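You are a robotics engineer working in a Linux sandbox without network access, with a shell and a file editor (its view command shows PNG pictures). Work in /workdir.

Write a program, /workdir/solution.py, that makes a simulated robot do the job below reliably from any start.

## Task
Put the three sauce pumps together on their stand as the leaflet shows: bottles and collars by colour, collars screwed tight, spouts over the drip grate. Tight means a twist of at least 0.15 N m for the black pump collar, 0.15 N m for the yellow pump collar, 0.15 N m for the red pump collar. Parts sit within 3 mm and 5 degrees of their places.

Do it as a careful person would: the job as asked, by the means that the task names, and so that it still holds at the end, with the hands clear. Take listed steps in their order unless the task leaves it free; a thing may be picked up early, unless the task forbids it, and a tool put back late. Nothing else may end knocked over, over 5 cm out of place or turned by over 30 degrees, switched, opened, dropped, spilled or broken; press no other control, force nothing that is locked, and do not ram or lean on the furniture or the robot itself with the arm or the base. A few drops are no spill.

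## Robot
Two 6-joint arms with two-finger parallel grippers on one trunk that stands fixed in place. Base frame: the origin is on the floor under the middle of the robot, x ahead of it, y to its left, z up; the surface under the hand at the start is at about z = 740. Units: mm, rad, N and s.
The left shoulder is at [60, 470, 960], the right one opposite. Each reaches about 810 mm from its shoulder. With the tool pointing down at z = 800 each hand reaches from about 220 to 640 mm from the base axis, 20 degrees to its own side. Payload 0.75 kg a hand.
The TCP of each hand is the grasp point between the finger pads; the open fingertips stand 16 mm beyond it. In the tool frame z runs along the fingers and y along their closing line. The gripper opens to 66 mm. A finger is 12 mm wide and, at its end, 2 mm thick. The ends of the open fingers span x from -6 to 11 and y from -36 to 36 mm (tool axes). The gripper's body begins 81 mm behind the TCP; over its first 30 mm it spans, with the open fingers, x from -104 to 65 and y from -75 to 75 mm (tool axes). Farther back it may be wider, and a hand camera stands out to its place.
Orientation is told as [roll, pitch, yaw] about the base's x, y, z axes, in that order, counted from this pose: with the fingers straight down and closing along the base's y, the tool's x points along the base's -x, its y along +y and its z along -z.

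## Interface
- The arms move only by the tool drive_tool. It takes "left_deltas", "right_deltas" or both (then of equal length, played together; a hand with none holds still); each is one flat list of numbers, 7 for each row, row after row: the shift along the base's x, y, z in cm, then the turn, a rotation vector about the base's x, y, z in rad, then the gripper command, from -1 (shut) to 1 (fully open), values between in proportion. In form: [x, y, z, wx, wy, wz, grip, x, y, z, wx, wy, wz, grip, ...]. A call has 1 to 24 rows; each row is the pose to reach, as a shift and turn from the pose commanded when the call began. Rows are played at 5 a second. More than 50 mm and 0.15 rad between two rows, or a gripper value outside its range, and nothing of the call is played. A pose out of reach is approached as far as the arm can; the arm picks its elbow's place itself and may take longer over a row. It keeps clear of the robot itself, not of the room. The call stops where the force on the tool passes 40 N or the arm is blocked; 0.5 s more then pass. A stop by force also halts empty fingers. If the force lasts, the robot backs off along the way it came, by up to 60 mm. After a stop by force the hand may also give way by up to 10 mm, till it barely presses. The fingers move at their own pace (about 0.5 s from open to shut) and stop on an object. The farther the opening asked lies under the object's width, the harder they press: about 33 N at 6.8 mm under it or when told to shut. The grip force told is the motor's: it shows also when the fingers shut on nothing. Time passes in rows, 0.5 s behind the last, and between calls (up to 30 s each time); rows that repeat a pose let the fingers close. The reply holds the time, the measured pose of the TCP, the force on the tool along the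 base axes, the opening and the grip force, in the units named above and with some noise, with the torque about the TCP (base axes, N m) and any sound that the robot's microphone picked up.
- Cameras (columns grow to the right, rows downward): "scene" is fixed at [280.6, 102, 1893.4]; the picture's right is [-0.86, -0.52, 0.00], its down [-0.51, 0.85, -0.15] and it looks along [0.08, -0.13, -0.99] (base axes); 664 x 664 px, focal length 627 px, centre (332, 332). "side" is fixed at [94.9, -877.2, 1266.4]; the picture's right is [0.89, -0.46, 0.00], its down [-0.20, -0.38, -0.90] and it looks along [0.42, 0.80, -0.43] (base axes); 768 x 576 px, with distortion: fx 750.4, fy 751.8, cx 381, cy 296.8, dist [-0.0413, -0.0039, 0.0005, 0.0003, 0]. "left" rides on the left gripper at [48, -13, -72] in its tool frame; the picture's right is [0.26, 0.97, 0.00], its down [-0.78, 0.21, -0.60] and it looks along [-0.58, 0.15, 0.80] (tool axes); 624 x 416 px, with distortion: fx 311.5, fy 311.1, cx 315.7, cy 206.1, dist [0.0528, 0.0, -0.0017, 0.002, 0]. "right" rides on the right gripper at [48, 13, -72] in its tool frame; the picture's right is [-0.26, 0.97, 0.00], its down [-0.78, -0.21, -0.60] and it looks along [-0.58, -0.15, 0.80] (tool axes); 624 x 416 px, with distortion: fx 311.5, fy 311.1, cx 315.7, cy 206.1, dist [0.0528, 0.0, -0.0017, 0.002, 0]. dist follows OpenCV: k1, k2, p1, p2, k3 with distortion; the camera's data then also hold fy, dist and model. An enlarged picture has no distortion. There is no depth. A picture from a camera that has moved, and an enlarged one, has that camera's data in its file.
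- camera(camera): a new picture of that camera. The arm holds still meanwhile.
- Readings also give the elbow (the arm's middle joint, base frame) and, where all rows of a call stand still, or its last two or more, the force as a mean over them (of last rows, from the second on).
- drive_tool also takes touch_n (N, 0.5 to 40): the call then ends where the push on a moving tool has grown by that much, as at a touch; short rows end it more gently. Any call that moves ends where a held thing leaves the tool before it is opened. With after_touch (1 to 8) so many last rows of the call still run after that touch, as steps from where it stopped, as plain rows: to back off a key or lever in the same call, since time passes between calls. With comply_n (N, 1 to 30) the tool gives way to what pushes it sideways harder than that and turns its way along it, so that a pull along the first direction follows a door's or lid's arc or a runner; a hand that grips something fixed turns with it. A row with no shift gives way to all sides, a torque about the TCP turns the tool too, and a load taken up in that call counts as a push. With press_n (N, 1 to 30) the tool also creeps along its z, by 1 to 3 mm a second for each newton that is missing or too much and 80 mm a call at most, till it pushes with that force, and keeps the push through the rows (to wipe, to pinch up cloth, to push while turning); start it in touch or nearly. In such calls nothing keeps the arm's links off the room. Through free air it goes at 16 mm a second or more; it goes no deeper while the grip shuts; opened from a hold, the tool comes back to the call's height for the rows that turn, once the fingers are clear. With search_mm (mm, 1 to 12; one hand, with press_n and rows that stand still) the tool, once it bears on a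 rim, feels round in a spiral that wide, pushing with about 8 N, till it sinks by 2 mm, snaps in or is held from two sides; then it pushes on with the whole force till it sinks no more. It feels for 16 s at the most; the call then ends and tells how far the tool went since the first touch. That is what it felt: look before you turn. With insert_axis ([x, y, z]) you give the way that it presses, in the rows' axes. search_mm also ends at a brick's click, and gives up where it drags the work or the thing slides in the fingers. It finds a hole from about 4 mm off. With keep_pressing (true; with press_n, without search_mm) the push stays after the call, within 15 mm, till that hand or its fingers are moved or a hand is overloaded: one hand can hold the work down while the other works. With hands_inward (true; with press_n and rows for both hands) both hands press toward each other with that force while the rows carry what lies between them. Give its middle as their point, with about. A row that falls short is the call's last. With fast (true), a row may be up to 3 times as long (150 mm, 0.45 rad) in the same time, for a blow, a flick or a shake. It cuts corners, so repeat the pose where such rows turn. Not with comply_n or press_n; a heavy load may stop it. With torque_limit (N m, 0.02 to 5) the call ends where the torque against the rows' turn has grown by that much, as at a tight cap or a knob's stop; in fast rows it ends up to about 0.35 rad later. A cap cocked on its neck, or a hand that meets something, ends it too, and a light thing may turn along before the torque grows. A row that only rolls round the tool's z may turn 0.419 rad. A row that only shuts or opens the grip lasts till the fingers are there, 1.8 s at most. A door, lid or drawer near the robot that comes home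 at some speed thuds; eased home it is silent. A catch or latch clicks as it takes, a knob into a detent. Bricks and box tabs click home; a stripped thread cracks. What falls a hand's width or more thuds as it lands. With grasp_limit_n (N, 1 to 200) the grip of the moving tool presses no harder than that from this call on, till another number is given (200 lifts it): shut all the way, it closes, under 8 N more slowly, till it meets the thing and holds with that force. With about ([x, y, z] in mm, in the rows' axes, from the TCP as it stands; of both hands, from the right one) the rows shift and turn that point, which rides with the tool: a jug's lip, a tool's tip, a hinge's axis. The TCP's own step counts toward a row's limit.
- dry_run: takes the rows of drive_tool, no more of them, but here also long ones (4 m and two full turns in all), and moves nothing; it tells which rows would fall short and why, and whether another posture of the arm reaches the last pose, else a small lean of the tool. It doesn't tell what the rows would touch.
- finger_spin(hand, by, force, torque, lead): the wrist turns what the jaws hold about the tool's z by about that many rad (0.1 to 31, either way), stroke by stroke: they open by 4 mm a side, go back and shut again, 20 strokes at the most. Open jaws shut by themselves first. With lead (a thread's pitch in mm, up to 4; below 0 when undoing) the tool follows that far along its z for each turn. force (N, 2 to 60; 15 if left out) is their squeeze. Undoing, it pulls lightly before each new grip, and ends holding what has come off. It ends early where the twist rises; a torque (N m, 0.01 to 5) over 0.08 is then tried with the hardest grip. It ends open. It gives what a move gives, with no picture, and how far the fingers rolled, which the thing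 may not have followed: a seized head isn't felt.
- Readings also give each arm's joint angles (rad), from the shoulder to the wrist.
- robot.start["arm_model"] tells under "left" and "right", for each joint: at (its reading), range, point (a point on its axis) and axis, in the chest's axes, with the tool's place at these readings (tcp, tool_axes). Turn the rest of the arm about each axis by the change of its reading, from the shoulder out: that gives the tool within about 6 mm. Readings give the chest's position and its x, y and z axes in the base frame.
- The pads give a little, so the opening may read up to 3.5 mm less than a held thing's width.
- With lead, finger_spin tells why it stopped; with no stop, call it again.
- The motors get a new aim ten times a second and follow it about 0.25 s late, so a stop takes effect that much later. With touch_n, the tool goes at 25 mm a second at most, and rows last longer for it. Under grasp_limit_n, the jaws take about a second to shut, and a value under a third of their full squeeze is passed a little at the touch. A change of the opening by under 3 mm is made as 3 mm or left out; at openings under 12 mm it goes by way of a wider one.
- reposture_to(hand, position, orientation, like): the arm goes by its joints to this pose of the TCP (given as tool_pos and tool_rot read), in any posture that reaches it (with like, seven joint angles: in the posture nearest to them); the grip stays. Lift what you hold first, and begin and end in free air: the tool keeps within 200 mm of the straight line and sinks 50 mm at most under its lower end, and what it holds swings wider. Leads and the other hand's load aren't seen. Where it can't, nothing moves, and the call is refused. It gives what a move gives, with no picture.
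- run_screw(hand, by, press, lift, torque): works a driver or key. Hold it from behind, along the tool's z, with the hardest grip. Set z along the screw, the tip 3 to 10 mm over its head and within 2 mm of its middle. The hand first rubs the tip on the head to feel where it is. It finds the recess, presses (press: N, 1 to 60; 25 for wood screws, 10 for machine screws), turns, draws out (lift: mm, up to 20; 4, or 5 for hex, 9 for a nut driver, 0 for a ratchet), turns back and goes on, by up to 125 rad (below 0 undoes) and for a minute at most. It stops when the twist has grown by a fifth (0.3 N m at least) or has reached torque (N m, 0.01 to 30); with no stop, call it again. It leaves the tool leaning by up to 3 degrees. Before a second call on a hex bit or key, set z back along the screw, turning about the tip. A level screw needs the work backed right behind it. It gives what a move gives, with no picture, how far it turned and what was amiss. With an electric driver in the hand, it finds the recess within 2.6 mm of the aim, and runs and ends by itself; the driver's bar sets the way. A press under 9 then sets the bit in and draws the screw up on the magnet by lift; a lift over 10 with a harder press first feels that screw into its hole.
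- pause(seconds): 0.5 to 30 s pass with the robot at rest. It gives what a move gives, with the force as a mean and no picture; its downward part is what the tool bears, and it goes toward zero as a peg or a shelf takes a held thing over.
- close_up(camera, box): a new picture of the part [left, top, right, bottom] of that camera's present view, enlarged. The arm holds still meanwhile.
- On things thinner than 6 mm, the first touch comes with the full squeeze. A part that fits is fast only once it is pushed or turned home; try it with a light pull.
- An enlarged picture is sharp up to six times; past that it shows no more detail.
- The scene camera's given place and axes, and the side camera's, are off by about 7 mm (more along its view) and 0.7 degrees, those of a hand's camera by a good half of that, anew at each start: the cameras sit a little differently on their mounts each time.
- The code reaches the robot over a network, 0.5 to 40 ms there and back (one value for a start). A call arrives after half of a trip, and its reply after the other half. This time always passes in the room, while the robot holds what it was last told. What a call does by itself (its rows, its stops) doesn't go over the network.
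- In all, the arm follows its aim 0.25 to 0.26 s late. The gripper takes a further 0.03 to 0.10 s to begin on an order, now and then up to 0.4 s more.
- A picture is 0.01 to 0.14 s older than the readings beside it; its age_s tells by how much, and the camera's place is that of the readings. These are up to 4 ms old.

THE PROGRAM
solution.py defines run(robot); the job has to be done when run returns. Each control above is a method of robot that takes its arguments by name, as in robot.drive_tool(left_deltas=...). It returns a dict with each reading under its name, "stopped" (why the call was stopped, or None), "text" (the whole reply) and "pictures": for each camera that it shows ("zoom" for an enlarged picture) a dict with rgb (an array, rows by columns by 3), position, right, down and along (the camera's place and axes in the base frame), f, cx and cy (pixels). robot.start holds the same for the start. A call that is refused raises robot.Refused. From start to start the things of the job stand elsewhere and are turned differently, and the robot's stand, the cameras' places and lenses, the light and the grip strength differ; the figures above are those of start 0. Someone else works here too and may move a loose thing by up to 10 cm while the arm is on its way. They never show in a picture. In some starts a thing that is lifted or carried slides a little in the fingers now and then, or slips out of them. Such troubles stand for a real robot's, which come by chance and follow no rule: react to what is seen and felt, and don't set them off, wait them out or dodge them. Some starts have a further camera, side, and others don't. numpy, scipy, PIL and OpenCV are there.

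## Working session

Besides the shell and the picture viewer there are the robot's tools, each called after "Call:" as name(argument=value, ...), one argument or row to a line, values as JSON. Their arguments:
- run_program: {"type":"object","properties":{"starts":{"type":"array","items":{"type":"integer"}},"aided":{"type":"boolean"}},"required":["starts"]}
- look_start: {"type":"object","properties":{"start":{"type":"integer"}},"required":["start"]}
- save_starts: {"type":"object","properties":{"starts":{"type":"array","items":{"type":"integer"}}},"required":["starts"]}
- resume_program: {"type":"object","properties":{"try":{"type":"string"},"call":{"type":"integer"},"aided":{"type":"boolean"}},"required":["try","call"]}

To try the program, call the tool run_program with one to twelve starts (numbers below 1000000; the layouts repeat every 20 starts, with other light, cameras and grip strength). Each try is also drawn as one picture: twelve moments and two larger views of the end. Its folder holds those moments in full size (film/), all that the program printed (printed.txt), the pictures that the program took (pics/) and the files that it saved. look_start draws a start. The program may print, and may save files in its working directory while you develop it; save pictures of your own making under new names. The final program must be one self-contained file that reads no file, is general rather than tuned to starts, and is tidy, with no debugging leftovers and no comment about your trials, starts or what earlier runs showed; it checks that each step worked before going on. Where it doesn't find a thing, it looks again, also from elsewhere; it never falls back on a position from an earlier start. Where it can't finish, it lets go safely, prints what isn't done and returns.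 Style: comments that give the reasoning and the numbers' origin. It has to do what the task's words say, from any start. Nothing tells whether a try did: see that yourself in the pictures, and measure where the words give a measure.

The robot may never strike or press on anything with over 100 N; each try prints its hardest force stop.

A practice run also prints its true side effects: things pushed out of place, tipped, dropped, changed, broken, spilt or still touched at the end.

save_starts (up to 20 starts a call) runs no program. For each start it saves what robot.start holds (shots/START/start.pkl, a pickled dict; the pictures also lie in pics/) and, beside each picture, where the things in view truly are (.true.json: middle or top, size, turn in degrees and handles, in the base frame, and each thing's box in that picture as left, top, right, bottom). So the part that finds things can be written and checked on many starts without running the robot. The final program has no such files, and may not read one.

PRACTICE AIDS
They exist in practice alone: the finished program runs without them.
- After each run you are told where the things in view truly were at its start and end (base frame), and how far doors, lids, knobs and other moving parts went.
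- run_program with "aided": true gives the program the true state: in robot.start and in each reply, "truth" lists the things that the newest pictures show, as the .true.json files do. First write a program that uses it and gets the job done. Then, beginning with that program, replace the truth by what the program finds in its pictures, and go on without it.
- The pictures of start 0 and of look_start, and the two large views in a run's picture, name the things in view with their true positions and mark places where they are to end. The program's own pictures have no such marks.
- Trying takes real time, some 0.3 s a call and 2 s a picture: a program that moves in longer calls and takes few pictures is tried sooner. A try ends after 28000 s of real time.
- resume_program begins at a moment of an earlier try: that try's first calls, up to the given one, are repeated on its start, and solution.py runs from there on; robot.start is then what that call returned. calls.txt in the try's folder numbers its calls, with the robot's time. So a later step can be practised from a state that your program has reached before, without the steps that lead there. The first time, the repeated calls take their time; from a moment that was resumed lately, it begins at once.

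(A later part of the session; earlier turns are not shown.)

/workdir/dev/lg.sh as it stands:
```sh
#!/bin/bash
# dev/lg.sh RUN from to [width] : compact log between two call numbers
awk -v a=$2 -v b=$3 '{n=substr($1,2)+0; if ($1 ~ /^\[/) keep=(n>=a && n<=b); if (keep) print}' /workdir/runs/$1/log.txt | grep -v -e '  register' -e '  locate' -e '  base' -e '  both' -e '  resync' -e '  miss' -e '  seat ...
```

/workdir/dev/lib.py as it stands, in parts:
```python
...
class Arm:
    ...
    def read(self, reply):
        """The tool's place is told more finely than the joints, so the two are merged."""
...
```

```bash
cd /workdir; cat > dev/g1.py <<'E'
import glob,re
for kind in 'gutter','grate':
  for f in sorted(glob.glob('/workdir/runs/05[3458]*/log.txt')):
    L=open(f).read().split('\n'); out=[]
    for i,l in enumerate(L):
        if f'check {kind}' in l:
            seg=[]
            for x in L[i-1::-1]:
                seg.append(x)
                if '  hook' in x: break
            over=any('overshot' in x for x in seg); ok=not any('TROUBLE' in x for x in L[i+1:i+3])
            sl=[x for x in seg if 'slid' in x]
            out.append(('O' if over else 'e')+('+' if ok else '-'))
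    print(f.split('/')[-2][-3:],''.join(out),end=' | ')
  print('\n')
E
python3 dev/g1.py; awk -F'#' '{n=$2+0; if(n>=126&&n<=143)print}' runs/058_start159/trace.txt | cut -c1-150; ls runs/058_start159/show | grep -e 0145 -e 0280 -e 0122; python3 - <<'E'
import cv2,numpy as np
ims=[cv2.imread(f'/workdir/runs/058_start159/show/{n}_locate.jpg') for n in ('0122','0145','0280')]
cv2.imwrite('/workdir/pics/a.png',np.vstack([cv2.resize(i,(1248,416)) for i in ims]))
E
```

```text
100 e+e+e+e+e-e-e- | 101 e+e+ | 103 e+e+ | 104 e+e+ | 105 e+e+ | 106 e+e+ | 107 e+e+ | 108 e+e+ | 111 e+e+ | 112 e+e+ | 114 e+e+ | 115 e+e+ | 120 e+e+ | 121 e-e+e+ | 124 e+e+ | 126 e-e+e+ | 127 e+e+ | 131 e+e+ | 132 e+e+ | 133 e+e+ | 134 e+e+ | 136 e+e+ | 138 e+e+ | 139 e+e+ | 121  | 127  | 131  | 132  | 138  | 139  | 142 e+e+ | 143 e+e+ | 147 e+e+ | 149 e+e+ | 150 e+e+ | 151 e+e+ | 153 e+e+ | 154 e+e+ | 156 e+e+ | 157 e+e+ | 158 e+e+ | 159 e+e+O+e+ | 

100 e+e-e+e-e+e-e+e-e+e+e-e+e-e+e- | 101 e+e+e+ | 103 e+e+ | 104 e+e+ | 105 e+e+ | 106 e+e+ | 107 e+e+ | 108 e+e-e+e+ | 111 e+e-e+e+ | 112 e+e+ | 114 e+e+ | 115 e+e+ | 120 e+e+ | 121 e+e+ | 124 e+O-O+O-O+e+ | 126 e+O+ | 127 e+O-O+e+ | 131 e+e+ | 132 e+e+ | 133 e+e-e+e-e+e+ | 134 e+e+ | 136 e+e+ | 138 e+O+ | 139 e+e+ | 121  | 127  | 131  | 132  | 138  | 139  | 142 e+O-O+O+ | 143 e+e+ | 147 e+e+ | 149 e+O+ | 150 e+e-e+e+ | 151 e+e+ | 153 e+e+e+ | 154 e+O-O+e+ | 156 e-e+e+ | 157 e+e+ | 158 e+O-O+O+ | 159 e+O-O+O-O+O-e+O-O+O-O+O- | 

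#126 t184.8 drive_tool {'left_deltas': 1} l:[396.7, 111.5, 796.1] F[-13.0, 13.0, 1.7] w8.8  []
#127 t186.1 drive_tool {'left_deltas': 1, 'grasp_limit_n': 5} l:[397.1, 110.8, 796.1] F[-7.7, 7.3, 2.1] w9.6  []
#128 t186.8 drive_tool {'left_deltas': 1} l:[397.5, 111.1, 795.0] F[3.1, -3.2, 2.3] w9.6  []
#129 t187.5 drive_tool {'left_deltas': 1} l:[398.1, 111.1, 794.4] F[2.5, -3.2, 3.0] w9.6  []
#130 t188.3 drive_tool {'left_deltas': 1} l:[398.1, 110.9, 793.1] F[3.5, -2.9, 4.3] w9.6  []
#131 t189.5 drive_tool {'left_deltas': 1} l:[396.4, 111.9, 788.1] F[5.1, -4.1, 2.7] w9.6  []
#132 t190.2 drive_tool {'left_deltas': 1} l:[398.2, 111.0, 789.2] F[-14.1, 12.8, 0.2] w9.6  []
#133 t191.0 drive_tool {'left_deltas': 1} l:[399.7, 109.6, 788.5] F[-13.4, 13.2, 2.5] w9.6  []
#134 t191.7 drive_tool {'left_deltas': 1} l:[401.3, 108.8, 788.3] F[-13.3, 13.5, 2.2] w9.6  []
#135 t192.4 drive_tool {'left_deltas': 1} l:[403.2, 106.8, 788.0] F[-14.1, 13.9, 3.1] w9.6  []
#136 t193.2 drive_tool {'left_deltas': 1} l:[403.7, 106.2, 787.9] F[-15.2, 13.0, 1.1] w9.6  []
#137 t194.1 drive_tool {'left_deltas': 2} l:[402.6, 107.4, 787.8] F[14.7, -14.7, -2.5] w9.6  []
#138 t194.8 drive_tool {'left_deltas': 1} l:[401.3, 108.5, 787.7] F[14.5, -15.9, -2.7] w9.6  []
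#139 t195.6 drive_tool {'left_deltas': 1} l:[401.4, 108.4, 787.6] F[10.8, -10.5, 1.1] w9.6  []
#140 t196.8 drive_tool {'left_deltas': 1, 'grasp_limit_n': 200} l:[401.6, 108.4, 787.8] F[-5.7, 5.8, -1.6] w15.6  []
#141 t199.5 drive_tool {'left_deltas': 11} l:[402.3, 108.5, 787.3] F[9.9, -10.3, -5.8] w15.6  []
#142 t200.5 drive_tool {'left_deltas': 1, 'grasp_limit_n': 200} l:[402.3, 109.0, 787.9] F[1.9, -2.5, -7.3] w29.6  []
#143 t202.0 drive_tool {'left_deltas': 5} l:[411.8, 105.1, 830.6] F[-2.2, 0.4, -7.2] w29.6  []
0122_locate.jpg
0122_locate.pkl
0145_locate.jpg
0145_locate.pkl
0280_locate.jpg
0280_locate.pkl
```

View /workdir/pics/a.png

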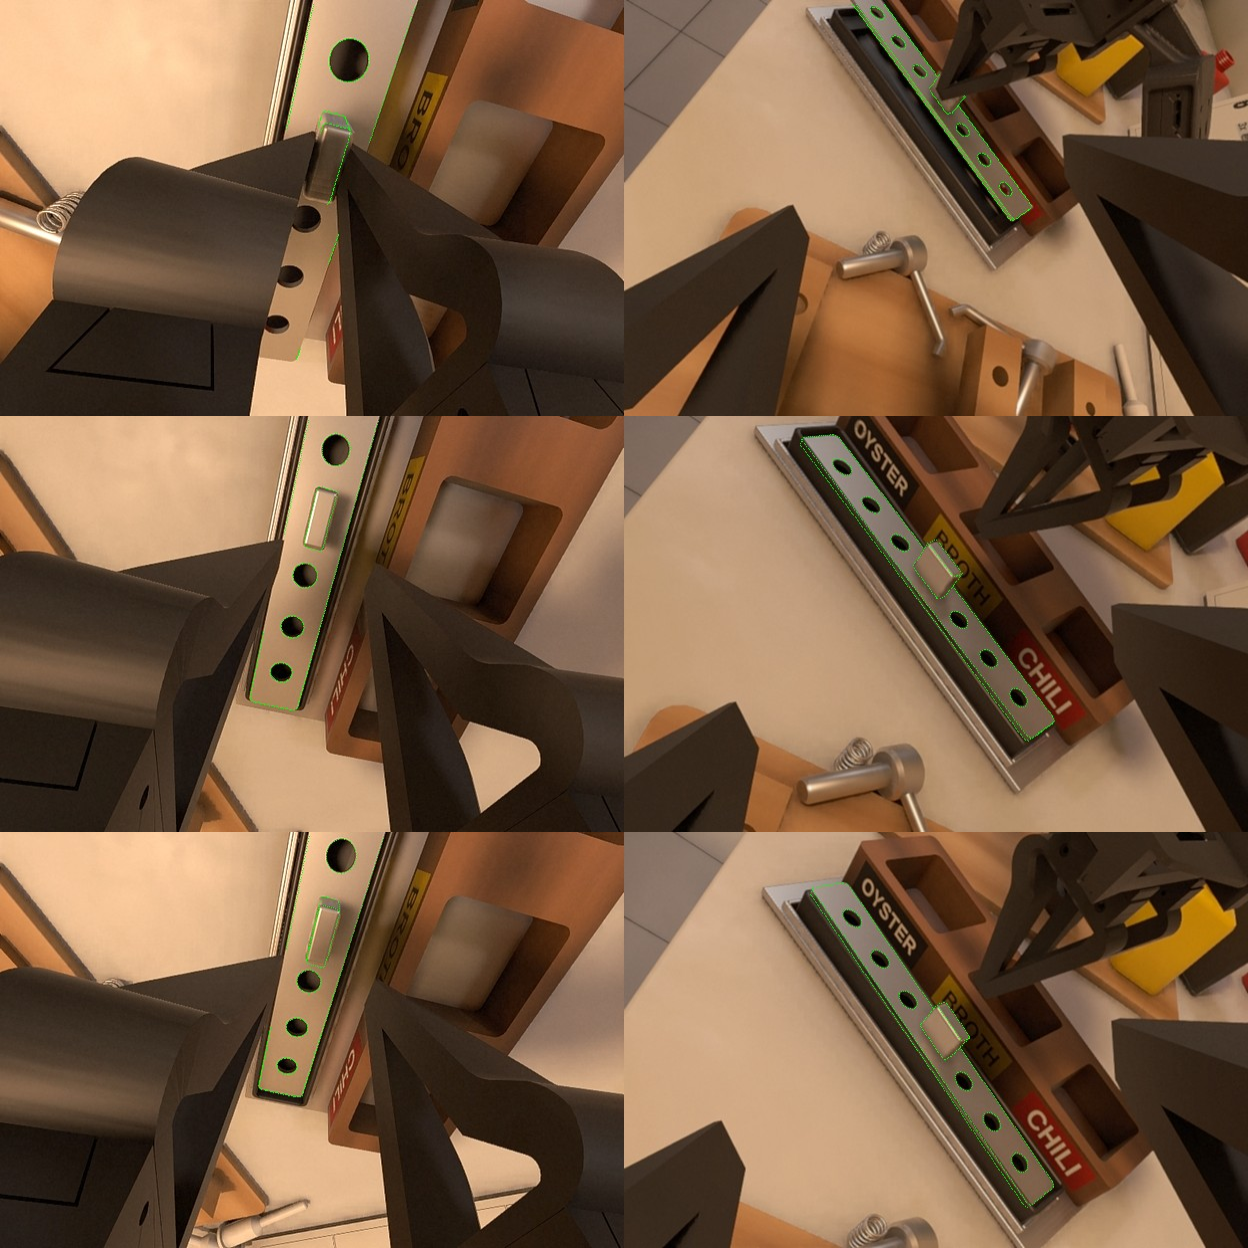

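```bash
cd /workdir; dev/lg.sh 058_start153 560 660 170 | grep -v -e survey -e identify -e observer -e CHECK -e '  tie' | tail -16; sed -n 140,225p src/g_planning.py; ls runs/058_start153/show | tail -4
```

```text
[565] width 18.6 of 20.0
[572] sight barrel to seat [ 4.42 -5.59 -110.5 -0.13 0.03 -0.22] TRUE [([-85.0, 29.0, 64.0], 260.0, 0), ([-5.0, 24.0, 173.0], 23.0, 1)]
[579] sight barrel to seat [ 2.51 2.83 -99.47 0.6 -0.17 0.02] TRUE [([-85.0, 29.0, 64.0], 260.0, 0), ([2.0, 26.0, 163.0], 22.0, 1)]
[606] down 0.9 [(-2.5, -2.8, 9.5, 0), (-0.8, -1.5, 4.5, 0), (0.6, 0.2, 3.1, 0), (1.0, 1.0, -2.8, 0), (0.6, 0.7, -7.3, 1), (0.1, 0.2, -12.3, 1), (0.2, -0.8, -17.2, 1), (-0
[609] sight barrel to seat [ -0.07 1.17 -24.95 0.3 0.35 -0.01] TRUE [([-85.0, 29.0, 64.0], 260.0, 0), ([0.0, 29.0, 89.0], 22.0, 1)]
[609] depth 65.1
[615] check barrel 0.75 [-2.26 -2.27 -0.27 -1.02 1.23 0.01] TRUE [([-85.0, 29.0, 64.0], 260.0, 0), ([0.0, 29.0, 64.0], 32.0, 0)]
[615] plans [None]
[623] look barrel right 2 0.58 [ 673.97 -126.33 752.07] [ 1. -0.06 -0. ] [ 1.54 -1.82 -1.7 90.69 -5.97 -0.12]
[623] tie [-1.48 1.52 1.59] 0.62 [ 2.37 -1.06 0.52]
[623] TROUBLE fit_part no hand can take the barrel as it lies ['fit_part', 'advance', 'fetch', 'regrasp', 'hindrance']
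[641] plans [None]
[648] look barrel right 2 0.52 [ 672.94 -124.97 753.32] [ 1. -0.07 -0. ] [ 0.46 -0.02 -0.47 90.69 -5.93 -0.34]
[648] tie [-0.45 0.13 0.21] 0.62 [0.88 0.47 1.16]
[648] TROUBLE fit_part no hand can take the barrel as it lies ['fit_part', 'advance', 'fetch', 'regrasp', 'hindrance']
    def best_target(self, arm, targets, lift, extra=0.0):
        """Which of these poses the hand best brings its load to as it is held; None if it can to none."""
        for care in 1.0, 0.5:
            costs = self.effort(arm, targets @ arm.grasp, arm.width, self.obstacles(arm.load), lift, care) + extra
            for k in sample(costs, 200):
                if self.room_at(arm, arm.load, targets[k], arm.grasp, arm.width, care):
                    return targets[k]
        return None

    def stops(self, thing, rests, keep_out=()):
        """Poses in which a thing can be left on the table or the plain board, and their costs: it needs 20 mm of
        room all round and is best off with 45, and near is better than far. Room is read off a map with cells of 5 mm."""
        world = self.world
        corner, size = world.front @ pose([*BARE[0], 0]), np.ptp(BARE, axis=0)
        free = np.pad(np.ones(np.int_(size / 5) - 2, np.uint8), 1)
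        for shape, T in [*world.shapes(thing), *keep_out]:
            for hull in shape.hulls:
                outline = cv2.convexHull(np.int32(apply(inverse(corner) @ T, hull.points)[:, 1::-1] / 5).copy())
                cv2.drawContours(free, [outline], 0, 0, 1 if shape is BOARD.shape else cv2.FILLED)
        places = apply(corner, block(np.arange(0, size[0], 25), np.arange(0, size[1], 25), [2]))
        places = places[world.in_sight(places)]
        if world.board.T is not None:
            places[:, 2] += 8 * (BOARD.shape.distance(apply(inverse(world.board.T), places)) < 0)
        lies = np.array([levelled(thing.kind, T) for up in rests for T in resting(thing.kind, up, (0, 0), rad(10 if thing.shape.radius > 100 else 20), True)])
        poses = np.concatenate([shifted(lies, place - Z * TABLE) for place in places])
        local = inverse(corner) @ poses
        points = thing.shape.skin[::len(thing.shape.skin) // 60] @ local[:, :2, :3].transpose(0, 2, 1) + local[:, None, :2, 3]
        i, j = np.clip(np.int_(points / 5), 0, np.subtract(free.shape, 1)).T
        room = 5 * cv2.distanceTransform(free, cv2.DIST_L2, 3)[i, j].min(0)
        costs = np.where(room < 20, np.inf, np.maximum(45 - room, 0) / 25 + norm(poses[:, :3, 3] - thing.middle, axis=1) / 1000)
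        # Those that both hands can reach are few, and get a sample of their own.
        shared = np.all([norm((poses[:, :3, 3] - arm.base)[:, :2], axis=1) < 680 for arm in self.arms.values()], 0)
        ranks = costs + self.whim(poses[:, :2, 3] / 100)
        chosen = np.union1d(sample(ranks, 900), sample(np.where(shared, ranks, np.inf), 900))
        if not len(chosen):
            raise Trouble(f"there is no room to set the {thing.name} down")
        return poses[chosen], costs[chosen]

    def plan_by_table(self, thing, targets, lift, keep_out=()):
        """A way to set a thing down on the table so that it can then be brought to one of the targets,
        with as little daring as it takes. Failing that, or with no targets, so that it is easy to take."""
        kind, around = thing.kind, self.obstacles(thing)
        stops, costs = self.stops(thing, kind.rests[:kind.flat], keep_out)
        grasps, widths, own = kind.grasps()
        easy, onward = np.full((2, len(stops)), np.inf)
        for arm in self.arms.values():
            ends = own if targets is None else own + self.effort(arm, targets @ grasps[:, None], widths[:, None], around, lift).min(1)
            for least, bases in (easy, own), (onward, ends):
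                some = sample(bases, 200)
                picks = self.effort(arm, shifted(stops, Z * -2)[:, None] @ grasps[some], widths[some], around) + bases[some]
                np.minimum(least, picks.min(1, initial=np.inf), out=least)
        ventures = dict(), dict(daring=True), dict(daring=True, care=0.5)
        # How a round thing is turned about its axis makes no other stop.
        weights = [50 * bool(kind.symmetry), 50 * bool(kind.symmetry), 50, 1]
        for venture in ventures:
            fallback = None
            for _ in range(5):
                plan = self.plan(thing, stops, extra=costs + onward, **venture)
                if plan is None:
                    break
                start = shifted(plan.target, Z * -2)
                if targets is None or self.plan(thing, targets, lift, start=start):
                    return plan
                fallback = fallback or (self.plan(thing, targets, lift, start=start, care=0.5) and plan)
                onward[np.abs((stops - plan.target) * weights).max((1, 2)) < 40] = np.inf
            if fallback:
                return fallback
        # Else elsewhere; a thing that is upside down is best laid on its side, from where it can be stood up.
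        costs += easy - stops[:, 2, 2] + 2 * (norm((stops - thing.T)[:, :2, 3], axis=1) < 60)
        return next(filter(None, (self.plan(thing, stops, extra=costs, **venture) for venture in ventures)), None)

    def direct(self, part, targets, lift):
        """A way to bring a part as it lies; with half the margins once it has been laid down for that."""
        return self.plan(part, targets, lift) or (self.plan(part, targets, lift, care=0.5) if self.detours else None)

    def hindrance(self, thing, keep_out):
        """The nearest loose part without which a hand could take a thing."""
        others = [part for part in self.world.parts if part is not thing and part.T is not None and not part.fitted]
        for other in sorted(others, key=lambda part: norm(part.middle - thing.middle) - part.shape.radius)[:3]:
            with supposing(other, None):
                helps = self.plan_by_table(thing, None, 0, keep_out)
            if helps and self.plan_by_table(other, None, 0, keep_out):
                return other
        raise Trouble(f"no hand can take the {thing.name} as it lies")

    def viewpoint(self, arm, marks, distance, slant, across=None, unlike=(), but=None, steep=False):
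0720_look.jpg
0720_look.pkl
0744_look.jpg
0744_look.pkl
```

```bash
cd /workdir; dev/lg.sh 058_start143 560 810 190 | grep -v -e identify -e observer -e CHECK -e '  tie' | sed -e 's/survey.*\(spring.*spring.*spring.*\)/survey \1/' | cut -c1-190| head -60
```

```text
[568] look barrel right 3 0.25 [ 651.51 -245. 742.98] [0.14 0.99 0.06] [-2.78 0.48 -4. 9.6 87.34 6.72]
[568] tie [ 1.44 -0.47 7.77] 0.48 [-1.46 -0.97 -3.02]
[568] take barrel right cost 4.28 tool [ 652.6 -219.4 763.19] [ 0.35 0.01 -0.94] grasp [ 3.93 10.81 73. ] 29.0 0.0
[571] recheck barrel 0.53 [ 1.13 -2.33 -0.9 0.18 -0.02 -0.14]
[578] width 18.9 of 20.0
[588] sight barrel to seat [ 5.73 -5.75 -115.63 -1.6 -1.28 -0.13] TRUE [([-0.0, 29.0, 64.0], 200.0, 0), ([82.3, 22.9, 176.0], 97.0, 3), ([-85.1, 29.0, 64.0], 241.0, 0)]
[597] sight barrel to seat [ 0.49 0.71 -101.31 -0.42 0.4 -0.02] TRUE [([-0.0, 29.0, 64.0], 200.0, 0), ([87.1, 28.1, 161.0], 97.0, 1), ([-85.1, 29.0, 64.0], 241.0, 0)]
[611] down -1.7 [(-0.5, -0.7, 11.3, 0), (-1.1, -0.4, 6.7, 1), (0.6, 0.4, 2.9, 0), (0.3, 0.0, -3.5, 0), (0.9, 0.6, -7.3, 1), (-0.3, -0.1, -16.9, 1), (0.4, 0.3, -20.2, 0), (-0.2, -0.2, -25.1, 
[616] sight barrel to seat [ -1.82 0.29 -31.68 0.38 0.35 -0.09] TRUE [([-0.0, 29.0, 64.0], 200.0, 0), ([84.9, 32.0, 95.0], 97.0, 0), ([-85.1, 29.0, 64.0], 241.0, 0)]
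[616] depth 58.3
[624] check barrel 0.78 [ 2.61 -1.08 0.21 -0.95 -1.61 0.01] TRUE [([-0.0, 29.0, 64.0], 200.0, 0), ([85.0, 29.0, 64.0], 104.0, 0), ([-85.1, 29.0, 64.0], 241.0, 0)]
[624] plans [('right', 0.64), ('right', 0.86), ('right', 1.84)]
[630] look spring right 2 0.4 [ 302.12 -221.29 751.96] [-0.91 0.41 -0. ] [ 9.17 -10.92 -5.41 -97.36 -42.95 -95.71]
[630] tie [-2.05 -6.84 2.05] 0.52 [-1.46 -0.97 -3.02]
[630] take spring right cost 1.28 tool [ 308.85 -232.08 765.98] [-0.16 0.07 -0.98] grasp [ 0. 11.96 1.36] 32.0 0.0
[632] recheck spring 0.31 [ 3.08 -5.84 -0.25 -0.63 -1.42 -13.5 ]
[639] width 0.0 of 12.0
[639] TROUBLE fit_part the fingers shut to 0.0 mm on the spring, not to 12.0 ['fit_part', 'advance', 'fetch', 'take']
[657] survey spring:0.94 spring:0.92 spring:0.87
[660] floor black 0.1 5.6
[660] plans [('right', 1.63), ('right', 2.86), ('right', 2.71)]
[667] look spring right 3 0.12 [ 430.1 -344.96 759.06] [ 0. -0. 1.] [ 2.23 -11.85 -9.06 -85.61 66.41 -69.86]
[667] TROUBLE fit_part the spring is not where it was seen ['fit_part', 'advance', 'fetch', 'look_at', 'miss']
[683] survey spring:0.94 spring:0.92 spring:0.87
[686] floor black 0.09 5.8
[686] plans [('right', 2.65), ('right', 3.06), ('right', 2.17)]
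[690] look spring right 2 0.43 [ 393.51 -307.07 751.39] [-0.2 -0.61 0.76] [ 3.39 -6.84 -11.55 -46.17 -83.39 21.95]
[690] tie [-0.19 7.14 8.17] 0.81 [-3.51 -7.81 -2.2 ]
[690] take spring right cost 0.76 tool [ 392.83 -301.44 776.27] [ 0. 0. -1.] grasp [ 0. 9.57 24.79] 32.0 0.0
[692] recheck spring 0.63 [ 1.03 -0.46 0.4 -4.44 -2.71 -3.22]
[700] width 10.6 of 12.0
[711] sight spring to seat [ 5.34 -1.58 -51.03 -7.11 -9.1 -0.24] TRUE [([-87.0, 28.0, 142.0], -53.0, 35)]
[716] sight spring to seat [ -2.48 -0.37 -48.28 -8.79 0.62 0.13] TRUE [([-85.2, 33.0, 137.0], -48.0, 31)]
[725] down 11.5 [(2.5, 0.3, 15.3, 4), (2.0, -3.0, 16.7, -1), (-0.3, -0.8, 14.5, -1), (0.6, -0.4, 12.9, 0), (0.8, 0.6, 13.2, 3), (0.2, 0.4, 7.1, 2), (-1.1, -1.2, -0.1, 0), (0.0, 0.3, 4.1, 0),
[727] sight spring to seat [ -3.35 -2.06 -31.48 -4.73 3.03 -0.09] TRUE [([-88.2, 33.9, 123.0], -45.0, 24)]
[727] depth 1.5
[734] rub 12.5 [-3.32 -2. -0. ]
[736] sight spring to seat [ -2.76 2.66 -35.6 -0.95 4.49 0.09] TRUE [([-83.2, 32.1, 125.0], -48.0, 20)]
[736] depth -2.6
[738] rub 12.8 [-2.71 2.67 -0. ]
[740] sight spring to seat [ -2.95 -5.06 -34.7 -6.61 5.47 -0.26] TRUE [([-89.1, 30.9, 122.0], -48.0, 21)]
[740] depth -1.7
[743] rub 36.6 [-2.89 -4.98 -0. ]
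[745] TROUBLE fit_part the spring is not in the fingers as it was ['fit_part', 'advance', 'insert', 'put_in', 'sunk', 'sight']
[748] TROUBLE fit_part stopped in row 4 (right hand): the force on the tool passed its limit at 40 N (the readings are from after the stop); the commanded pose is now the measured one ['free
[751] TROUBLE fit_part stopped in row 4 (right hand): the force on the tool passed its limit at 40 N (the readings are from after the stop); the commanded pose is now the measured one ['free
[754] TROUBLE fit_part stopped in row 4 (right hand): the force on the tool passed its limit at 40 N (the readings are from after the stop); the commanded pose is now the measured one ['free
[757] TROUBLE fit_part stopped in row 4 (right hand): the force on the tool passed its limit at 40 N (the readings are from after the stop); the commanded pose is now the measured one ['free
[760] TROUBLE fit_part stopped in row 3 (right hand): the force on the tool passed its limit at 40 N (the readings are from after the stop); the commanded pose is now the measured one ['free
[763] TROUBLE fit_part stopped in row 3 (right hand): the force on the tool passed its limit at 40 N (the readings are from after the stop); the commanded pose is now the measured one ['free
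[766] TROUBLE fit_part stopped in row 2 (right hand): the force on the tool passed its limit at 40 N (the readings are from after the stop); the commanded pose is now the measured one ['free
[769] TROUBLE fit_part stopped in row 5 (right hand): the force on the tool passed its limit at 40 N (the readings are from after the stop); the commanded pose is now the measured one ['free
[773] TROUBLE fit_part the left arm fell short ['survey', 'park', 'follow_together', 'heed']
[776] TROUBLE fit_part the right arm fell short ['free_hands', 'lift', 'lift', 'rise', 'follow', 'drive', 'heed']
[779] TROUBLE fit_part the right arm fell short ['free_hands', 'lift', 'lift', 'rise', 'follow', 'drive', 'heed']
[782] TROUBLE fit_part the right arm fell short ['free_hands', 'lift', 'lift', 'rise', 'follow', 'drive', 'heed']
[785] TROUBLE fit_part the right arm fell short ['free_hands', 'lift', 'lift', 'rise', 'follow', 'drive', 'heed']
[785] GIVEUP it went wrong time after time
[804] END [('spring', 'black'), ('spring', 'yellow'), ('spring', 'red'), ('collar', 'black'), ('collar', 'yellow'), ('collar', 'red'), ('head', 'black'), ('head', 'yellow'), ('head', 'red')]
```

```bash
cd /workdir; wc -l src/*.py; cat src/i_fitting.py
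```

```text
   185 src/a_geometry.py
   170 src/b_shapes.py
   145 src/b_things.py
   403 src/c_vision.py
   289 src/d_arm.py
   175 src/e_calibration.py
   276 src/f_world.py
   300 src/g_planning.py
   339 src/h_handling.py
   311 src/i_fitting.py
   250 src/j_job.py
  2843 total


# ---------------------------------------------------------------------------
# Fitting the parts. The clearances are about half a millimetre, so the held
# part and its opening are seen together by both hands' cameras, from two sides.
# ---------------------------------------------------------------------------

# How wide (radius, mm) the floor of a barrel shows through a spring in it: 3.2 to 3.7, against 5 and more without.
CORE = 2.8, 4.4


def seated(kind, T, seat):
    """Whether a pose is the seat, as far as pictures tell. Whatever rests on a rim instead stands
    higher by its mouth, 4 mm or more. A collar need only lie on its neck, to be screwed down."""
    foot = kind.shape.corners[kind.shape.corners[:, 2] < 3]
    rise = (apply(T, foot) - apply(seat, foot))[:, 2].max()
    aside = norm((apply(T, Z * kind.mouth) - apply(seat, Z * kind.mouth))[:2])
    note("  seated", round(rise, 1), round(aside, 1))
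    return aside < 4.5 and -5 < rise < {GUTTER: 2.9, GRATE: 2.9, BARREL: 5, COLLAR: THREAD + 11, HEAD: 7}.get(kind, 4)


def slid(kind, T, pictures):
    """How far along its length a long part lies from where its sides fit. Another place must be clearly better."""
    return max(range(-100, 101), key=lambda mm: np.mean([picture.agreement(kind.token, T @ pose(X * mm)) for picture in pictures])
               + 0.2 * (abs(mm) <= 2))


class Fitter(Handler):
    def hosts(self, kind, pump):
        """What a part goes into; the first is the easier to see."""
        world = self.world
        below = {GUTTER: [], GRATE: [GUTTER], BOTTLE: [], BARREL: [BOTTLE], SPRING: [BOTTLE, BARREL],
                 COLLAR: [BOTTLE], HEAD: [BOTTLE, COLLAR]}[kind]
        return [world.stand] * (BOTTLE not in below) + [world.fitted(k, pump) for k in below]

    def targets(self, kind, pump):
        """The highest poses in which the part may be let go."""
        poses = shifted(self.world.seat(kind, pump) @ kind.turns(free=kind is HEAD), Z * (kind.mouth - kind.entry))
        if kind is HEAD:
            heads = [(part.shape, part.T) for part in self.world.parts if part.fitted and part.kind is HEAD]
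            poses = poses[[clearance([(kind.shape, shifted(T, Z * -10))], heads, 8) >= 8 for T in poses]]
        return poses

    def pictures_of(self, part, lookers, hosts, mouth, point, half):
        """Registered pictures by these arms, each given with the posture to look from (None: as it stands)."""
        pictures = {}
        for looker, q in sorted(lookers, key=lambda view: view[1] is not None and norm(view[0].q - view[1])):
            with contextlib.suppress(NoWay):
                if q is not None and np.abs(looker.q - q).max() > 0.1:
                    self.planner.travel(looker, q)
                if picture := self.registered(looker, hosts, mouth, point, half):
                    pictures[picture] = looker
        if not pictures:
            raise Trouble(f"the {hosts[0].name} is not where it was")
        for picture, looker in pictures.items():
            # The gutter's shape is solid, and would hide the grate that lies in it.
            picture.blockers += self.in_the_way(looker, part, *hosts[1:] * (part.kind is GRATE))
        return list(pictures)

    def locate(self, part, pictures, *tries):
        """The part's pose, and how well it fits the picture that shows it best. A try is a guess, and the
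        shift and swing (mm) that it is sought within; they are made in turn, till one fits well."""
        kind, fits = part.kind, []
        for guess, shift, swing in tries:
            spread = looseness(kind, guess, shift, swing)
            T = untwisted(kind, fit(kind.landmark, guess, pictures, spread), guess)
            if kind is GUTTER and len(pictures) > 1 and abs(mm := slid(kind, T, pictures)) > 2:
                T = fit(kind.landmark, T @ pose(X * mm), pictures, spread / 2)
            scores = np.array([[picture.agreement(shape, T) for picture in pictures] for shape in (kind.landmark, kind.token)])
            fits.append((T, scores.max(1).min()))
            note("  locate", part.name, scores.ravel(), gap(guess, T) * [1, 1, 1, 57, 57, 57])
            if fits[-1][1] > 0.38:
                break
        show("locate", pictures, [(kind.landmark, max(fits, key=lambda f: f[1])[0])])
        return max(fits, key=lambda f: f[1])

    def sight(self, arm, lookers, hosts, seat, slack):
        """Find how the held part stands to the opening that it goes into. If it is not where
        it should be, it may have slid in the fingers, and is sought farther."""
        part = arm.load
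        mouth, middle = seat[:3, 3] + Z * part.kind.mouth, apply(arm.carried, part.shape.middle)
        half = max(norm(middle - mouth) / 2 + part.shape.radius * 0.8 + 10, 45) * (1.5 if part.kind in (BOTTLE, *LONG) else 1)
        pictures = self.pictures_of(part, lookers, hosts, mouth, (mouth + middle) / 2, half)
        T, score = self.locate(part, pictures, *[(arm.carried, mm, min(mm, part.shape.radius * tilt))
                                                 for mm, tilt in ((slack, 0.12), (4, 0.15), (7, 0.3))])
        if score < 0.25:
            raise Trouble(f"the {part.name} is not in the fingers as it was")
        arm.grasp = inverse(T) @ arm.tool
        note("sight", part.name, "to seat", gap(T, seat) * [1, 1, 1, 57, 57, 57])

    def lookers_for(self, arm, hosts, mouth, marks, distance):
        """Two views of these points, as near to a right angle as can be. The holding hand's own is
        one, if it shows the hosts; under a hand that lies level it does not."""
        observer = self.planner.other(arm)
        lookers, eye = [(arm, None)] * bool(self.registered(arm, hosts, mouth, mouth, 70)), (arm.tool @ arm.mount)[:3, 3]
        for _ in range(2 - len(lookers)):
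            q, cost = self.planner.viewpoint(observer, marks, distance, 1.1, unit((mouth - eye) * [1, 1, 0]))
            note("observer", cost)
            if q is not None:
                lookers.append((observer, q))
                eye = (forward(observer.base, q) @ observer.mount)[:3, 3]
        return lookers

    def insert(self, arm, pump):
        world, planner, part = self.world, self.planner, arm.load
        kind, hosts = part.kind, self.hosts(part.kind, pump)
        for each in self.arms.values():
            each.base = each.base_at_stand
        targets = self.targets(kind, pump)
        turns = np.array([angle(T[:3, 0], world.stand.T[:3, 0]) for T in targets])
        target = planner.best_target(arm, targets, kind.entry + 20, 0.2 * turns * (kind is HEAD))
        if target is None:
            raise Trouble(f"the {part.name} cannot be put in as it is held")
        if target[2, 2] < 0:  # a spring's ends are alike, so the lower one is called its foot
            flip = pose(2 * part.shape.middle, rx(np.pi))
            target, arm.grasp = target @ flip, flip @ arm.grasp
        seat = shifted(target, Z * (kind.entry - kind.mouth))
        over = shifted(seat, Z * kind.mouth)
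        planner.travel(arm, posture(arm.base, shifted(over, Z * 20) @ arm.grasp))
        foot = part.shape.corners[part.shape.corners[:, 2] < 3][::3]
        marks = np.vstack([apply(shifted(over, Z * up), foot) for up in (2, 10)])
        lookers = self.lookers_for(arm, hosts, over[:3, 3], marks, 170 + part.shape.radius / 2)
        checkpoint(self, "above", arm=arm.hand, pump=pump, seat=seat, lookers=[(a.hand, q) for a, q in lookers], foot=foot)
        self.put_in(arm, lookers, pump, seat, foot)

    def put_in(self, arm, lookers, pump, seat, foot):
        """Look, close in and go down; a part that lands on the rim is lifted, and it starts over."""
        world, planner, part = self.world, self.planner, arm.load
        kind, hosts = part.kind, self.hosts(part.kind, pump)
        over = shifted(seat, Z * kind.mouth)

        def lower(goal, **options):
            return arm.close_in(goal @ arm.grasp, apply(inverse(arm.grasp), foot.mean(0)), **options)

        def sunk():
            self.sight(arm, lookers, hosts, seat, 1.5)
            note("  depth", round(kind.mouth - (apply(arm.carried, foot) - apply(seat, foot))[:, 2].mean(), 1))
            return kind.mouth - (apply(arm.carried, foot) - apply(seat, foot))[:, 2].mean()

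        for attempt in range(8):
            self.sight(arm, lookers, hosts, seat, 3 if attempt == 0 else 2)
            miss = gap(arm.carried, shifted(over, Z * 21))
            if norm(miss[:3]) > 5 or norm(miss[3:]) > 0.08:
                arm.straight(shifted(over, Z * 21) @ arm.grasp, pace=0.4)
            lower(shifted(over, Z * (16 if kind in LONG else 12)), stride=4)
            self.sight(arm, lookers, hosts, seat, 1.2)
            if kind in LONG:
                self.hook_in(arm, seat)
                break
            # It is let go as low as the fingers can come.
            height = next((h for h in np.arange((THREAD - 1.5) * (kind is COLLAR), kind.mouth - kind.entry) if planner.hand_fits(
                arm, shifted(seat, Z * h) @ arm.grasp, min(arm.width + 8, OPEN), world.shapes(part))), kind.mouth - kind.entry)
            goal = shifted(seat, Z * height)
            TRACE.clear()
            left = lower(goal, stride=5 if kind is BARREL else 2, touch=kind.mouth - height + 2)
            note("  down", round(left, 1), [(*(t[:3] + Z * (height - kind.mouth)).round(1).tolist(), round(float(t[-1]))) for t in TRACE])
            if kind is COLLAR:
                # On the neck's rim it has 6.5 mm left to go, on the thread 1.5.
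                for turn in 0, np.pi, 0.4, np.pi - 0.4, -0.4, np.pi + 0.4:
                    if left > 4.6:
                        self.rub(arm, rz(turn) @ world.stand.T[:3, 0])
                        left = lower(goal, stride=1.5, touch=10)
                        note("  rub", round(left, 1), arm.pressing)
                if left <= 4.6:
                    break
            depth = sunk()
            for turn in (0, 0.5, -0.5) * (kind is not COLLAR):
                if depth < kind.entry - 1.7:
                    miss = (apply(seat, foot) - apply(arm.carried, foot)).mean(0) * [1, 1, 0]
                    if norm(miss) > 6:
                        break
                    # Once it is past the rim it only rubs on the walls, and is pushed harder.
                    if kind is BOTTLE or depth < 3:
                        self.rub(arm, rz(turn) @ unit(miss), norm(miss))
                    left = lower(goal, stride=2, touch=(kind.mouth + 5) * (depth < 3))
                    note("  rub", round(left, 1), miss)
                    depth = sunk()
            if depth > kind.entry - 1.7:
                break
            arm.lift(22 + max(depth, 0))
        else:
            raise Trouble(f"the {part.name} does not go in")
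        checkpoint(self, "in", arm=arm.hand, pump=pump, seat=seat, lookers=[(a.hand, q) for a, q in lookers], foot=foot)
        self.let_go(arm, sweep=kind in LONG)
        self.check(part, lookers, pump, seat)

    def rub(self, arm, way, miss=0.0):
        """Slide a part that has landed on a rim, miss short of its opening, over it with a push of about 6 N. A
        bottle goes round twice and is turned to and fro. Other parts go there and back by more, because
        the top of the bottle under them gives by 4 mm before they slide."""
        arm.relax()
        if arm.load.kind is BOTTLE:
            phases = np.linspace(0, 4 * np.pi, 19)
            shifts = [way * miss + 2.2 * rz(phase) @ way for phase in phases]
            arm.wiggle(np.array([*shifts, way * miss, way * miss]) - 3 * Z, np.r_[0.04 * np.sin(1.5 * phases), 0, 0])
        else:
            arm.wiggle(np.outer(np.array([0, 2.5, 5, 7.5, 7.5, 5, 2.5, 0, -2, -4, -6, -6, -3, 0, 0]) + miss, way) - 3 * Z)

    def hook_in(self, arm, seat):
        """A long part's place is seen well across it but poorly along it. So the end that the
        camera sees goes in first, 4 mm short, and is slid against the end of the opening. A light
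        grip lets the part swivel when that end lands, so that it does not bend the wrist aside."""
        kind = arm.load.kind
        ahead = -seat[:3, 0] * np.sign(seat[:3, 0] @ arm.tool[:3, 0])
        tilted = shifted(turn_about(seat[:3, 3], rotation(np.cross(Z, ahead) * (kind.mouth + 1.5) / kind.shape.half[0])) @ seat, -4 * ahead)
        arm.close_in(shifted(tilted, Z * (2 * kind.mouth + 3)) @ arm.grasp, stride=1.5)
        note("  hook", gap(arm.carried, tilted) * [1, 1, 1, 57, 57, 57])
        arm.grip(0, grasp_limit_n=5)
        arm.close_in(shifted(tilted, Z * kind.mouth) @ arm.grasp, stride=2, touch=kind.mouth)
        left = arm.close_in(shifted(tilted, Z * kind.mouth + 9 * ahead) @ arm.grasp, way=ahead, stride=2, touch=3)
        if left < 0.7 and arm.pressing @ ahead < 2.5:  # it has met no end, so it rides on a rim and has gone too far
            note("  overshot")
            arm.close_in(shifted(tilted, Z * kind.mouth + 5 * ahead) @ arm.grasp, way=-ahead, stride=2)
        note("  slid", gap(arm.carried, seat) * [1, 1, 1, 57, 57, 57], arm.width)

    def check(self, part, lookers, pump, seat):
        """Look whether a part that has been let go is in its seat, or still up where it was."""
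        kind, top = part.kind, apply(seat, part.shape.middle) + Z * part.shape.half[2] * 0.6
        pictures = self.pictures_of(part, lookers, self.hosts(kind, pump), top, top, max(part.shape.radius + 10, 45))
        guesses = [shifted(seat, Z * THREAD * (kind is COLLAR))] * (kind is not SPRING) + [part.T]
        T, score = self.locate(part, pictures, *[(guess, [1.5, 1.5, 4], min(3, part.shape.radius * 0.13)) for guess in guesses])
        note("check", part.name, round(score, 2), gap(seat, T) * [1, 1, 1, 57, 57, 57])
        # A spring that is down shows from above only.
        if kind is SPRING and (T[2, 3] < seat[2, 3] + 15 or min(picture.agreement(kind.token, T) for picture in pictures) < 0.25):
            T, score = seat, float(CORE[0] < self.floor_shown(pump) < CORE[1])
        if score < 0.25:
            part.lose()
            raise Trouble(f"the {part.name} has not stayed where it was put")
        part.loose_at(T)
        if not self.accept(part, pump, seat):
            if kind is GRATE and self.planner.mishaps % 3 == 2:  # then it may be the gutter that is not down
                gutter = self.world.fitted(GUTTER)
                gutter.loose_at(gutter.T)
            raise Trouble(f"the {part.name} is not down in its place")

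    def accept(self, part, pump, seat):
        """Book a part as fitted, if it is in its seat."""
        if seated(part.kind, part.T, seat):
            part.fitted, part.pump, part.done = True, pump, part.kind not in (COLLAR, HEAD)
            if part.done:
                part.T = min(seat @ part.kind.turns(), key=lambda T: norm(gap(T, part.T)[3:]))
        return part.fitted

    def floor_shown(self, pump):
        """Look straight down a barrel's bore, whose floor is darker than all else there, and tell
        the radius of the largest disc of that floor that shows."""
        hosts = self.hosts(SPRING, pump)
        mouth = self.world.seat(SPRING, pump)[:3, 3] + Z * SPRING.mouth
        for arm in sorted(self.arms.values(), key=lambda arm: norm(mouth - arm.base)):
            self.planner.park(self.planner.other(arm))
            if (q := self.planner.viewpoint(arm, mouth + ring(3, 6)[::4], 130, 0, steep=True)[0]) is not None:
                break
        else:
            raise Trouble(f"no hand can look into the barrel of the {pump} pump")
        self.planner.travel(arm, q)
        picture = self.registered(arm, hosts, mouth, mouth, 45) or arm.picture(mouth, 45)
        grey, cells = picture.soft.mean(2) + 5, np.arange(-9, 9, 0.2)
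        floor = mouth + block(cells, cells, [-SPRING.mouth]).reshape(len(cells), -1, 3)
        through = norm(picture.on_plane(picture.pixels(floor), mouth) - mouth, axis=-1) < 7
        level = cv2.medianBlur(picture.at(grey, floor), 5)
        # The floor has a tenth to a fifth of the flange's brightness, and the walls at least half as much again.
        dark = level < min(1.45 * np.percentile(level[through], 10), 0.4 * np.median(picture.at(grey, mouth + ring(0, 10))))
        radius = 0.2 * cv2.distanceTransform(np.pad(np.uint8(through & dark), 1), cv2.DIST_L2, 5).max()
        note("  floor", pump, round(angle(picture.eye - mouth, Z), 2), round(radius, 1))
        show("bore", [picture], [(FLANGE, hosts[-1].T)])
        return radius

    def spring_astray(self, springs, pump):
        """After a mishap a spring may have got into a barrel unseen, or lie on it. It is the one
        that is missing, or that was put next to there, or that the scene camera is least sure of."""
        seat, shown = self.world.seat(SPRING, pump), self.floor_shown(pump)
        if shown < CORE[1]:
            spring = min(springs, key=lambda part: 0 if part.T is None else min(norm((part.T - seat)[:2, 3]) / 100, 0.4 + part.score))
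            top = shifted(seat, Z * SPRING.mouth)
            if shown > CORE[0]:
                spring.loose_at(seat)
                self.accept(spring, pump, seat)
            elif spring.T is None or norm(spring.middle - top[:3, 3]) > 20:
                spring.loose_at(top)
                spring.guesses += [top @ pose(6 * Z, rz(a) @ ry(np.pi / 2)) @ pose(-spring.shape.middle) for a in np.arange(0, 3, 0.5)]

    def fetch(self, kind, pump):
        """Take the handiest part for this place; one that no hand can bring there as it lies is laid down otherwise."""
        world, planner = self.world, self.planner
        parts = [part for part in world.parts if part.kind is kind and not part.fitted and part.colour in (None, pump)]
        if kind is SPRING and planner.mishaps:
            self.spring_astray(parts, pump)
            if world.fitted(kind, pump):
                return
        seat, lost = world.seat(kind, pump), [part for part in parts if part.T is None]
        if lost == parts:
            self.look_around(parts[0])
        parts = [part for part in parts if part.T is not None]
        # One that has stuck on its way in is in the way of any other.
        parts = [part for part in parts if norm((part.T - seat)[:2, 3]) < 20] or parts
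        targets, lift = self.targets(kind, pump), kind.entry + 20
        # Where none can be brought as it lies, they get their turns, the nearest first.
        parts.sort(key=lambda part: min(norm(part.middle - arm.base) for arm in self.arms.values()))
        parts = list(np.roll(parts, -planner.mishaps))
        plans = [planner.direct(part, targets, lift) for part in parts]
        note("plans", [p and (p.arm.hand, round(float(p.cost), 2)) for p in plans])
        part, plan = min(zip(parts, plans), key=lambda pair: pair[1].cost if pair[1] else np.inf)
        pictures = self.look_at(part, [plan.arm] if plan else self.arms.values())
        # A long part with one end up looks nearly right, so it does not get a second verdict at once.
        if norm((part.T - seat)[:2, 3]) < 20 and (kind not in LONG or planner.mishaps > 3) and self.accept(part, pump, seat):
            return
        if plan := planner.direct(part, targets, lift):
            self.take(plan, pictures)
            self.lift(plan.arm)
        else:
            self.regrasp(part, targets, lift, pictures=pictures)
```

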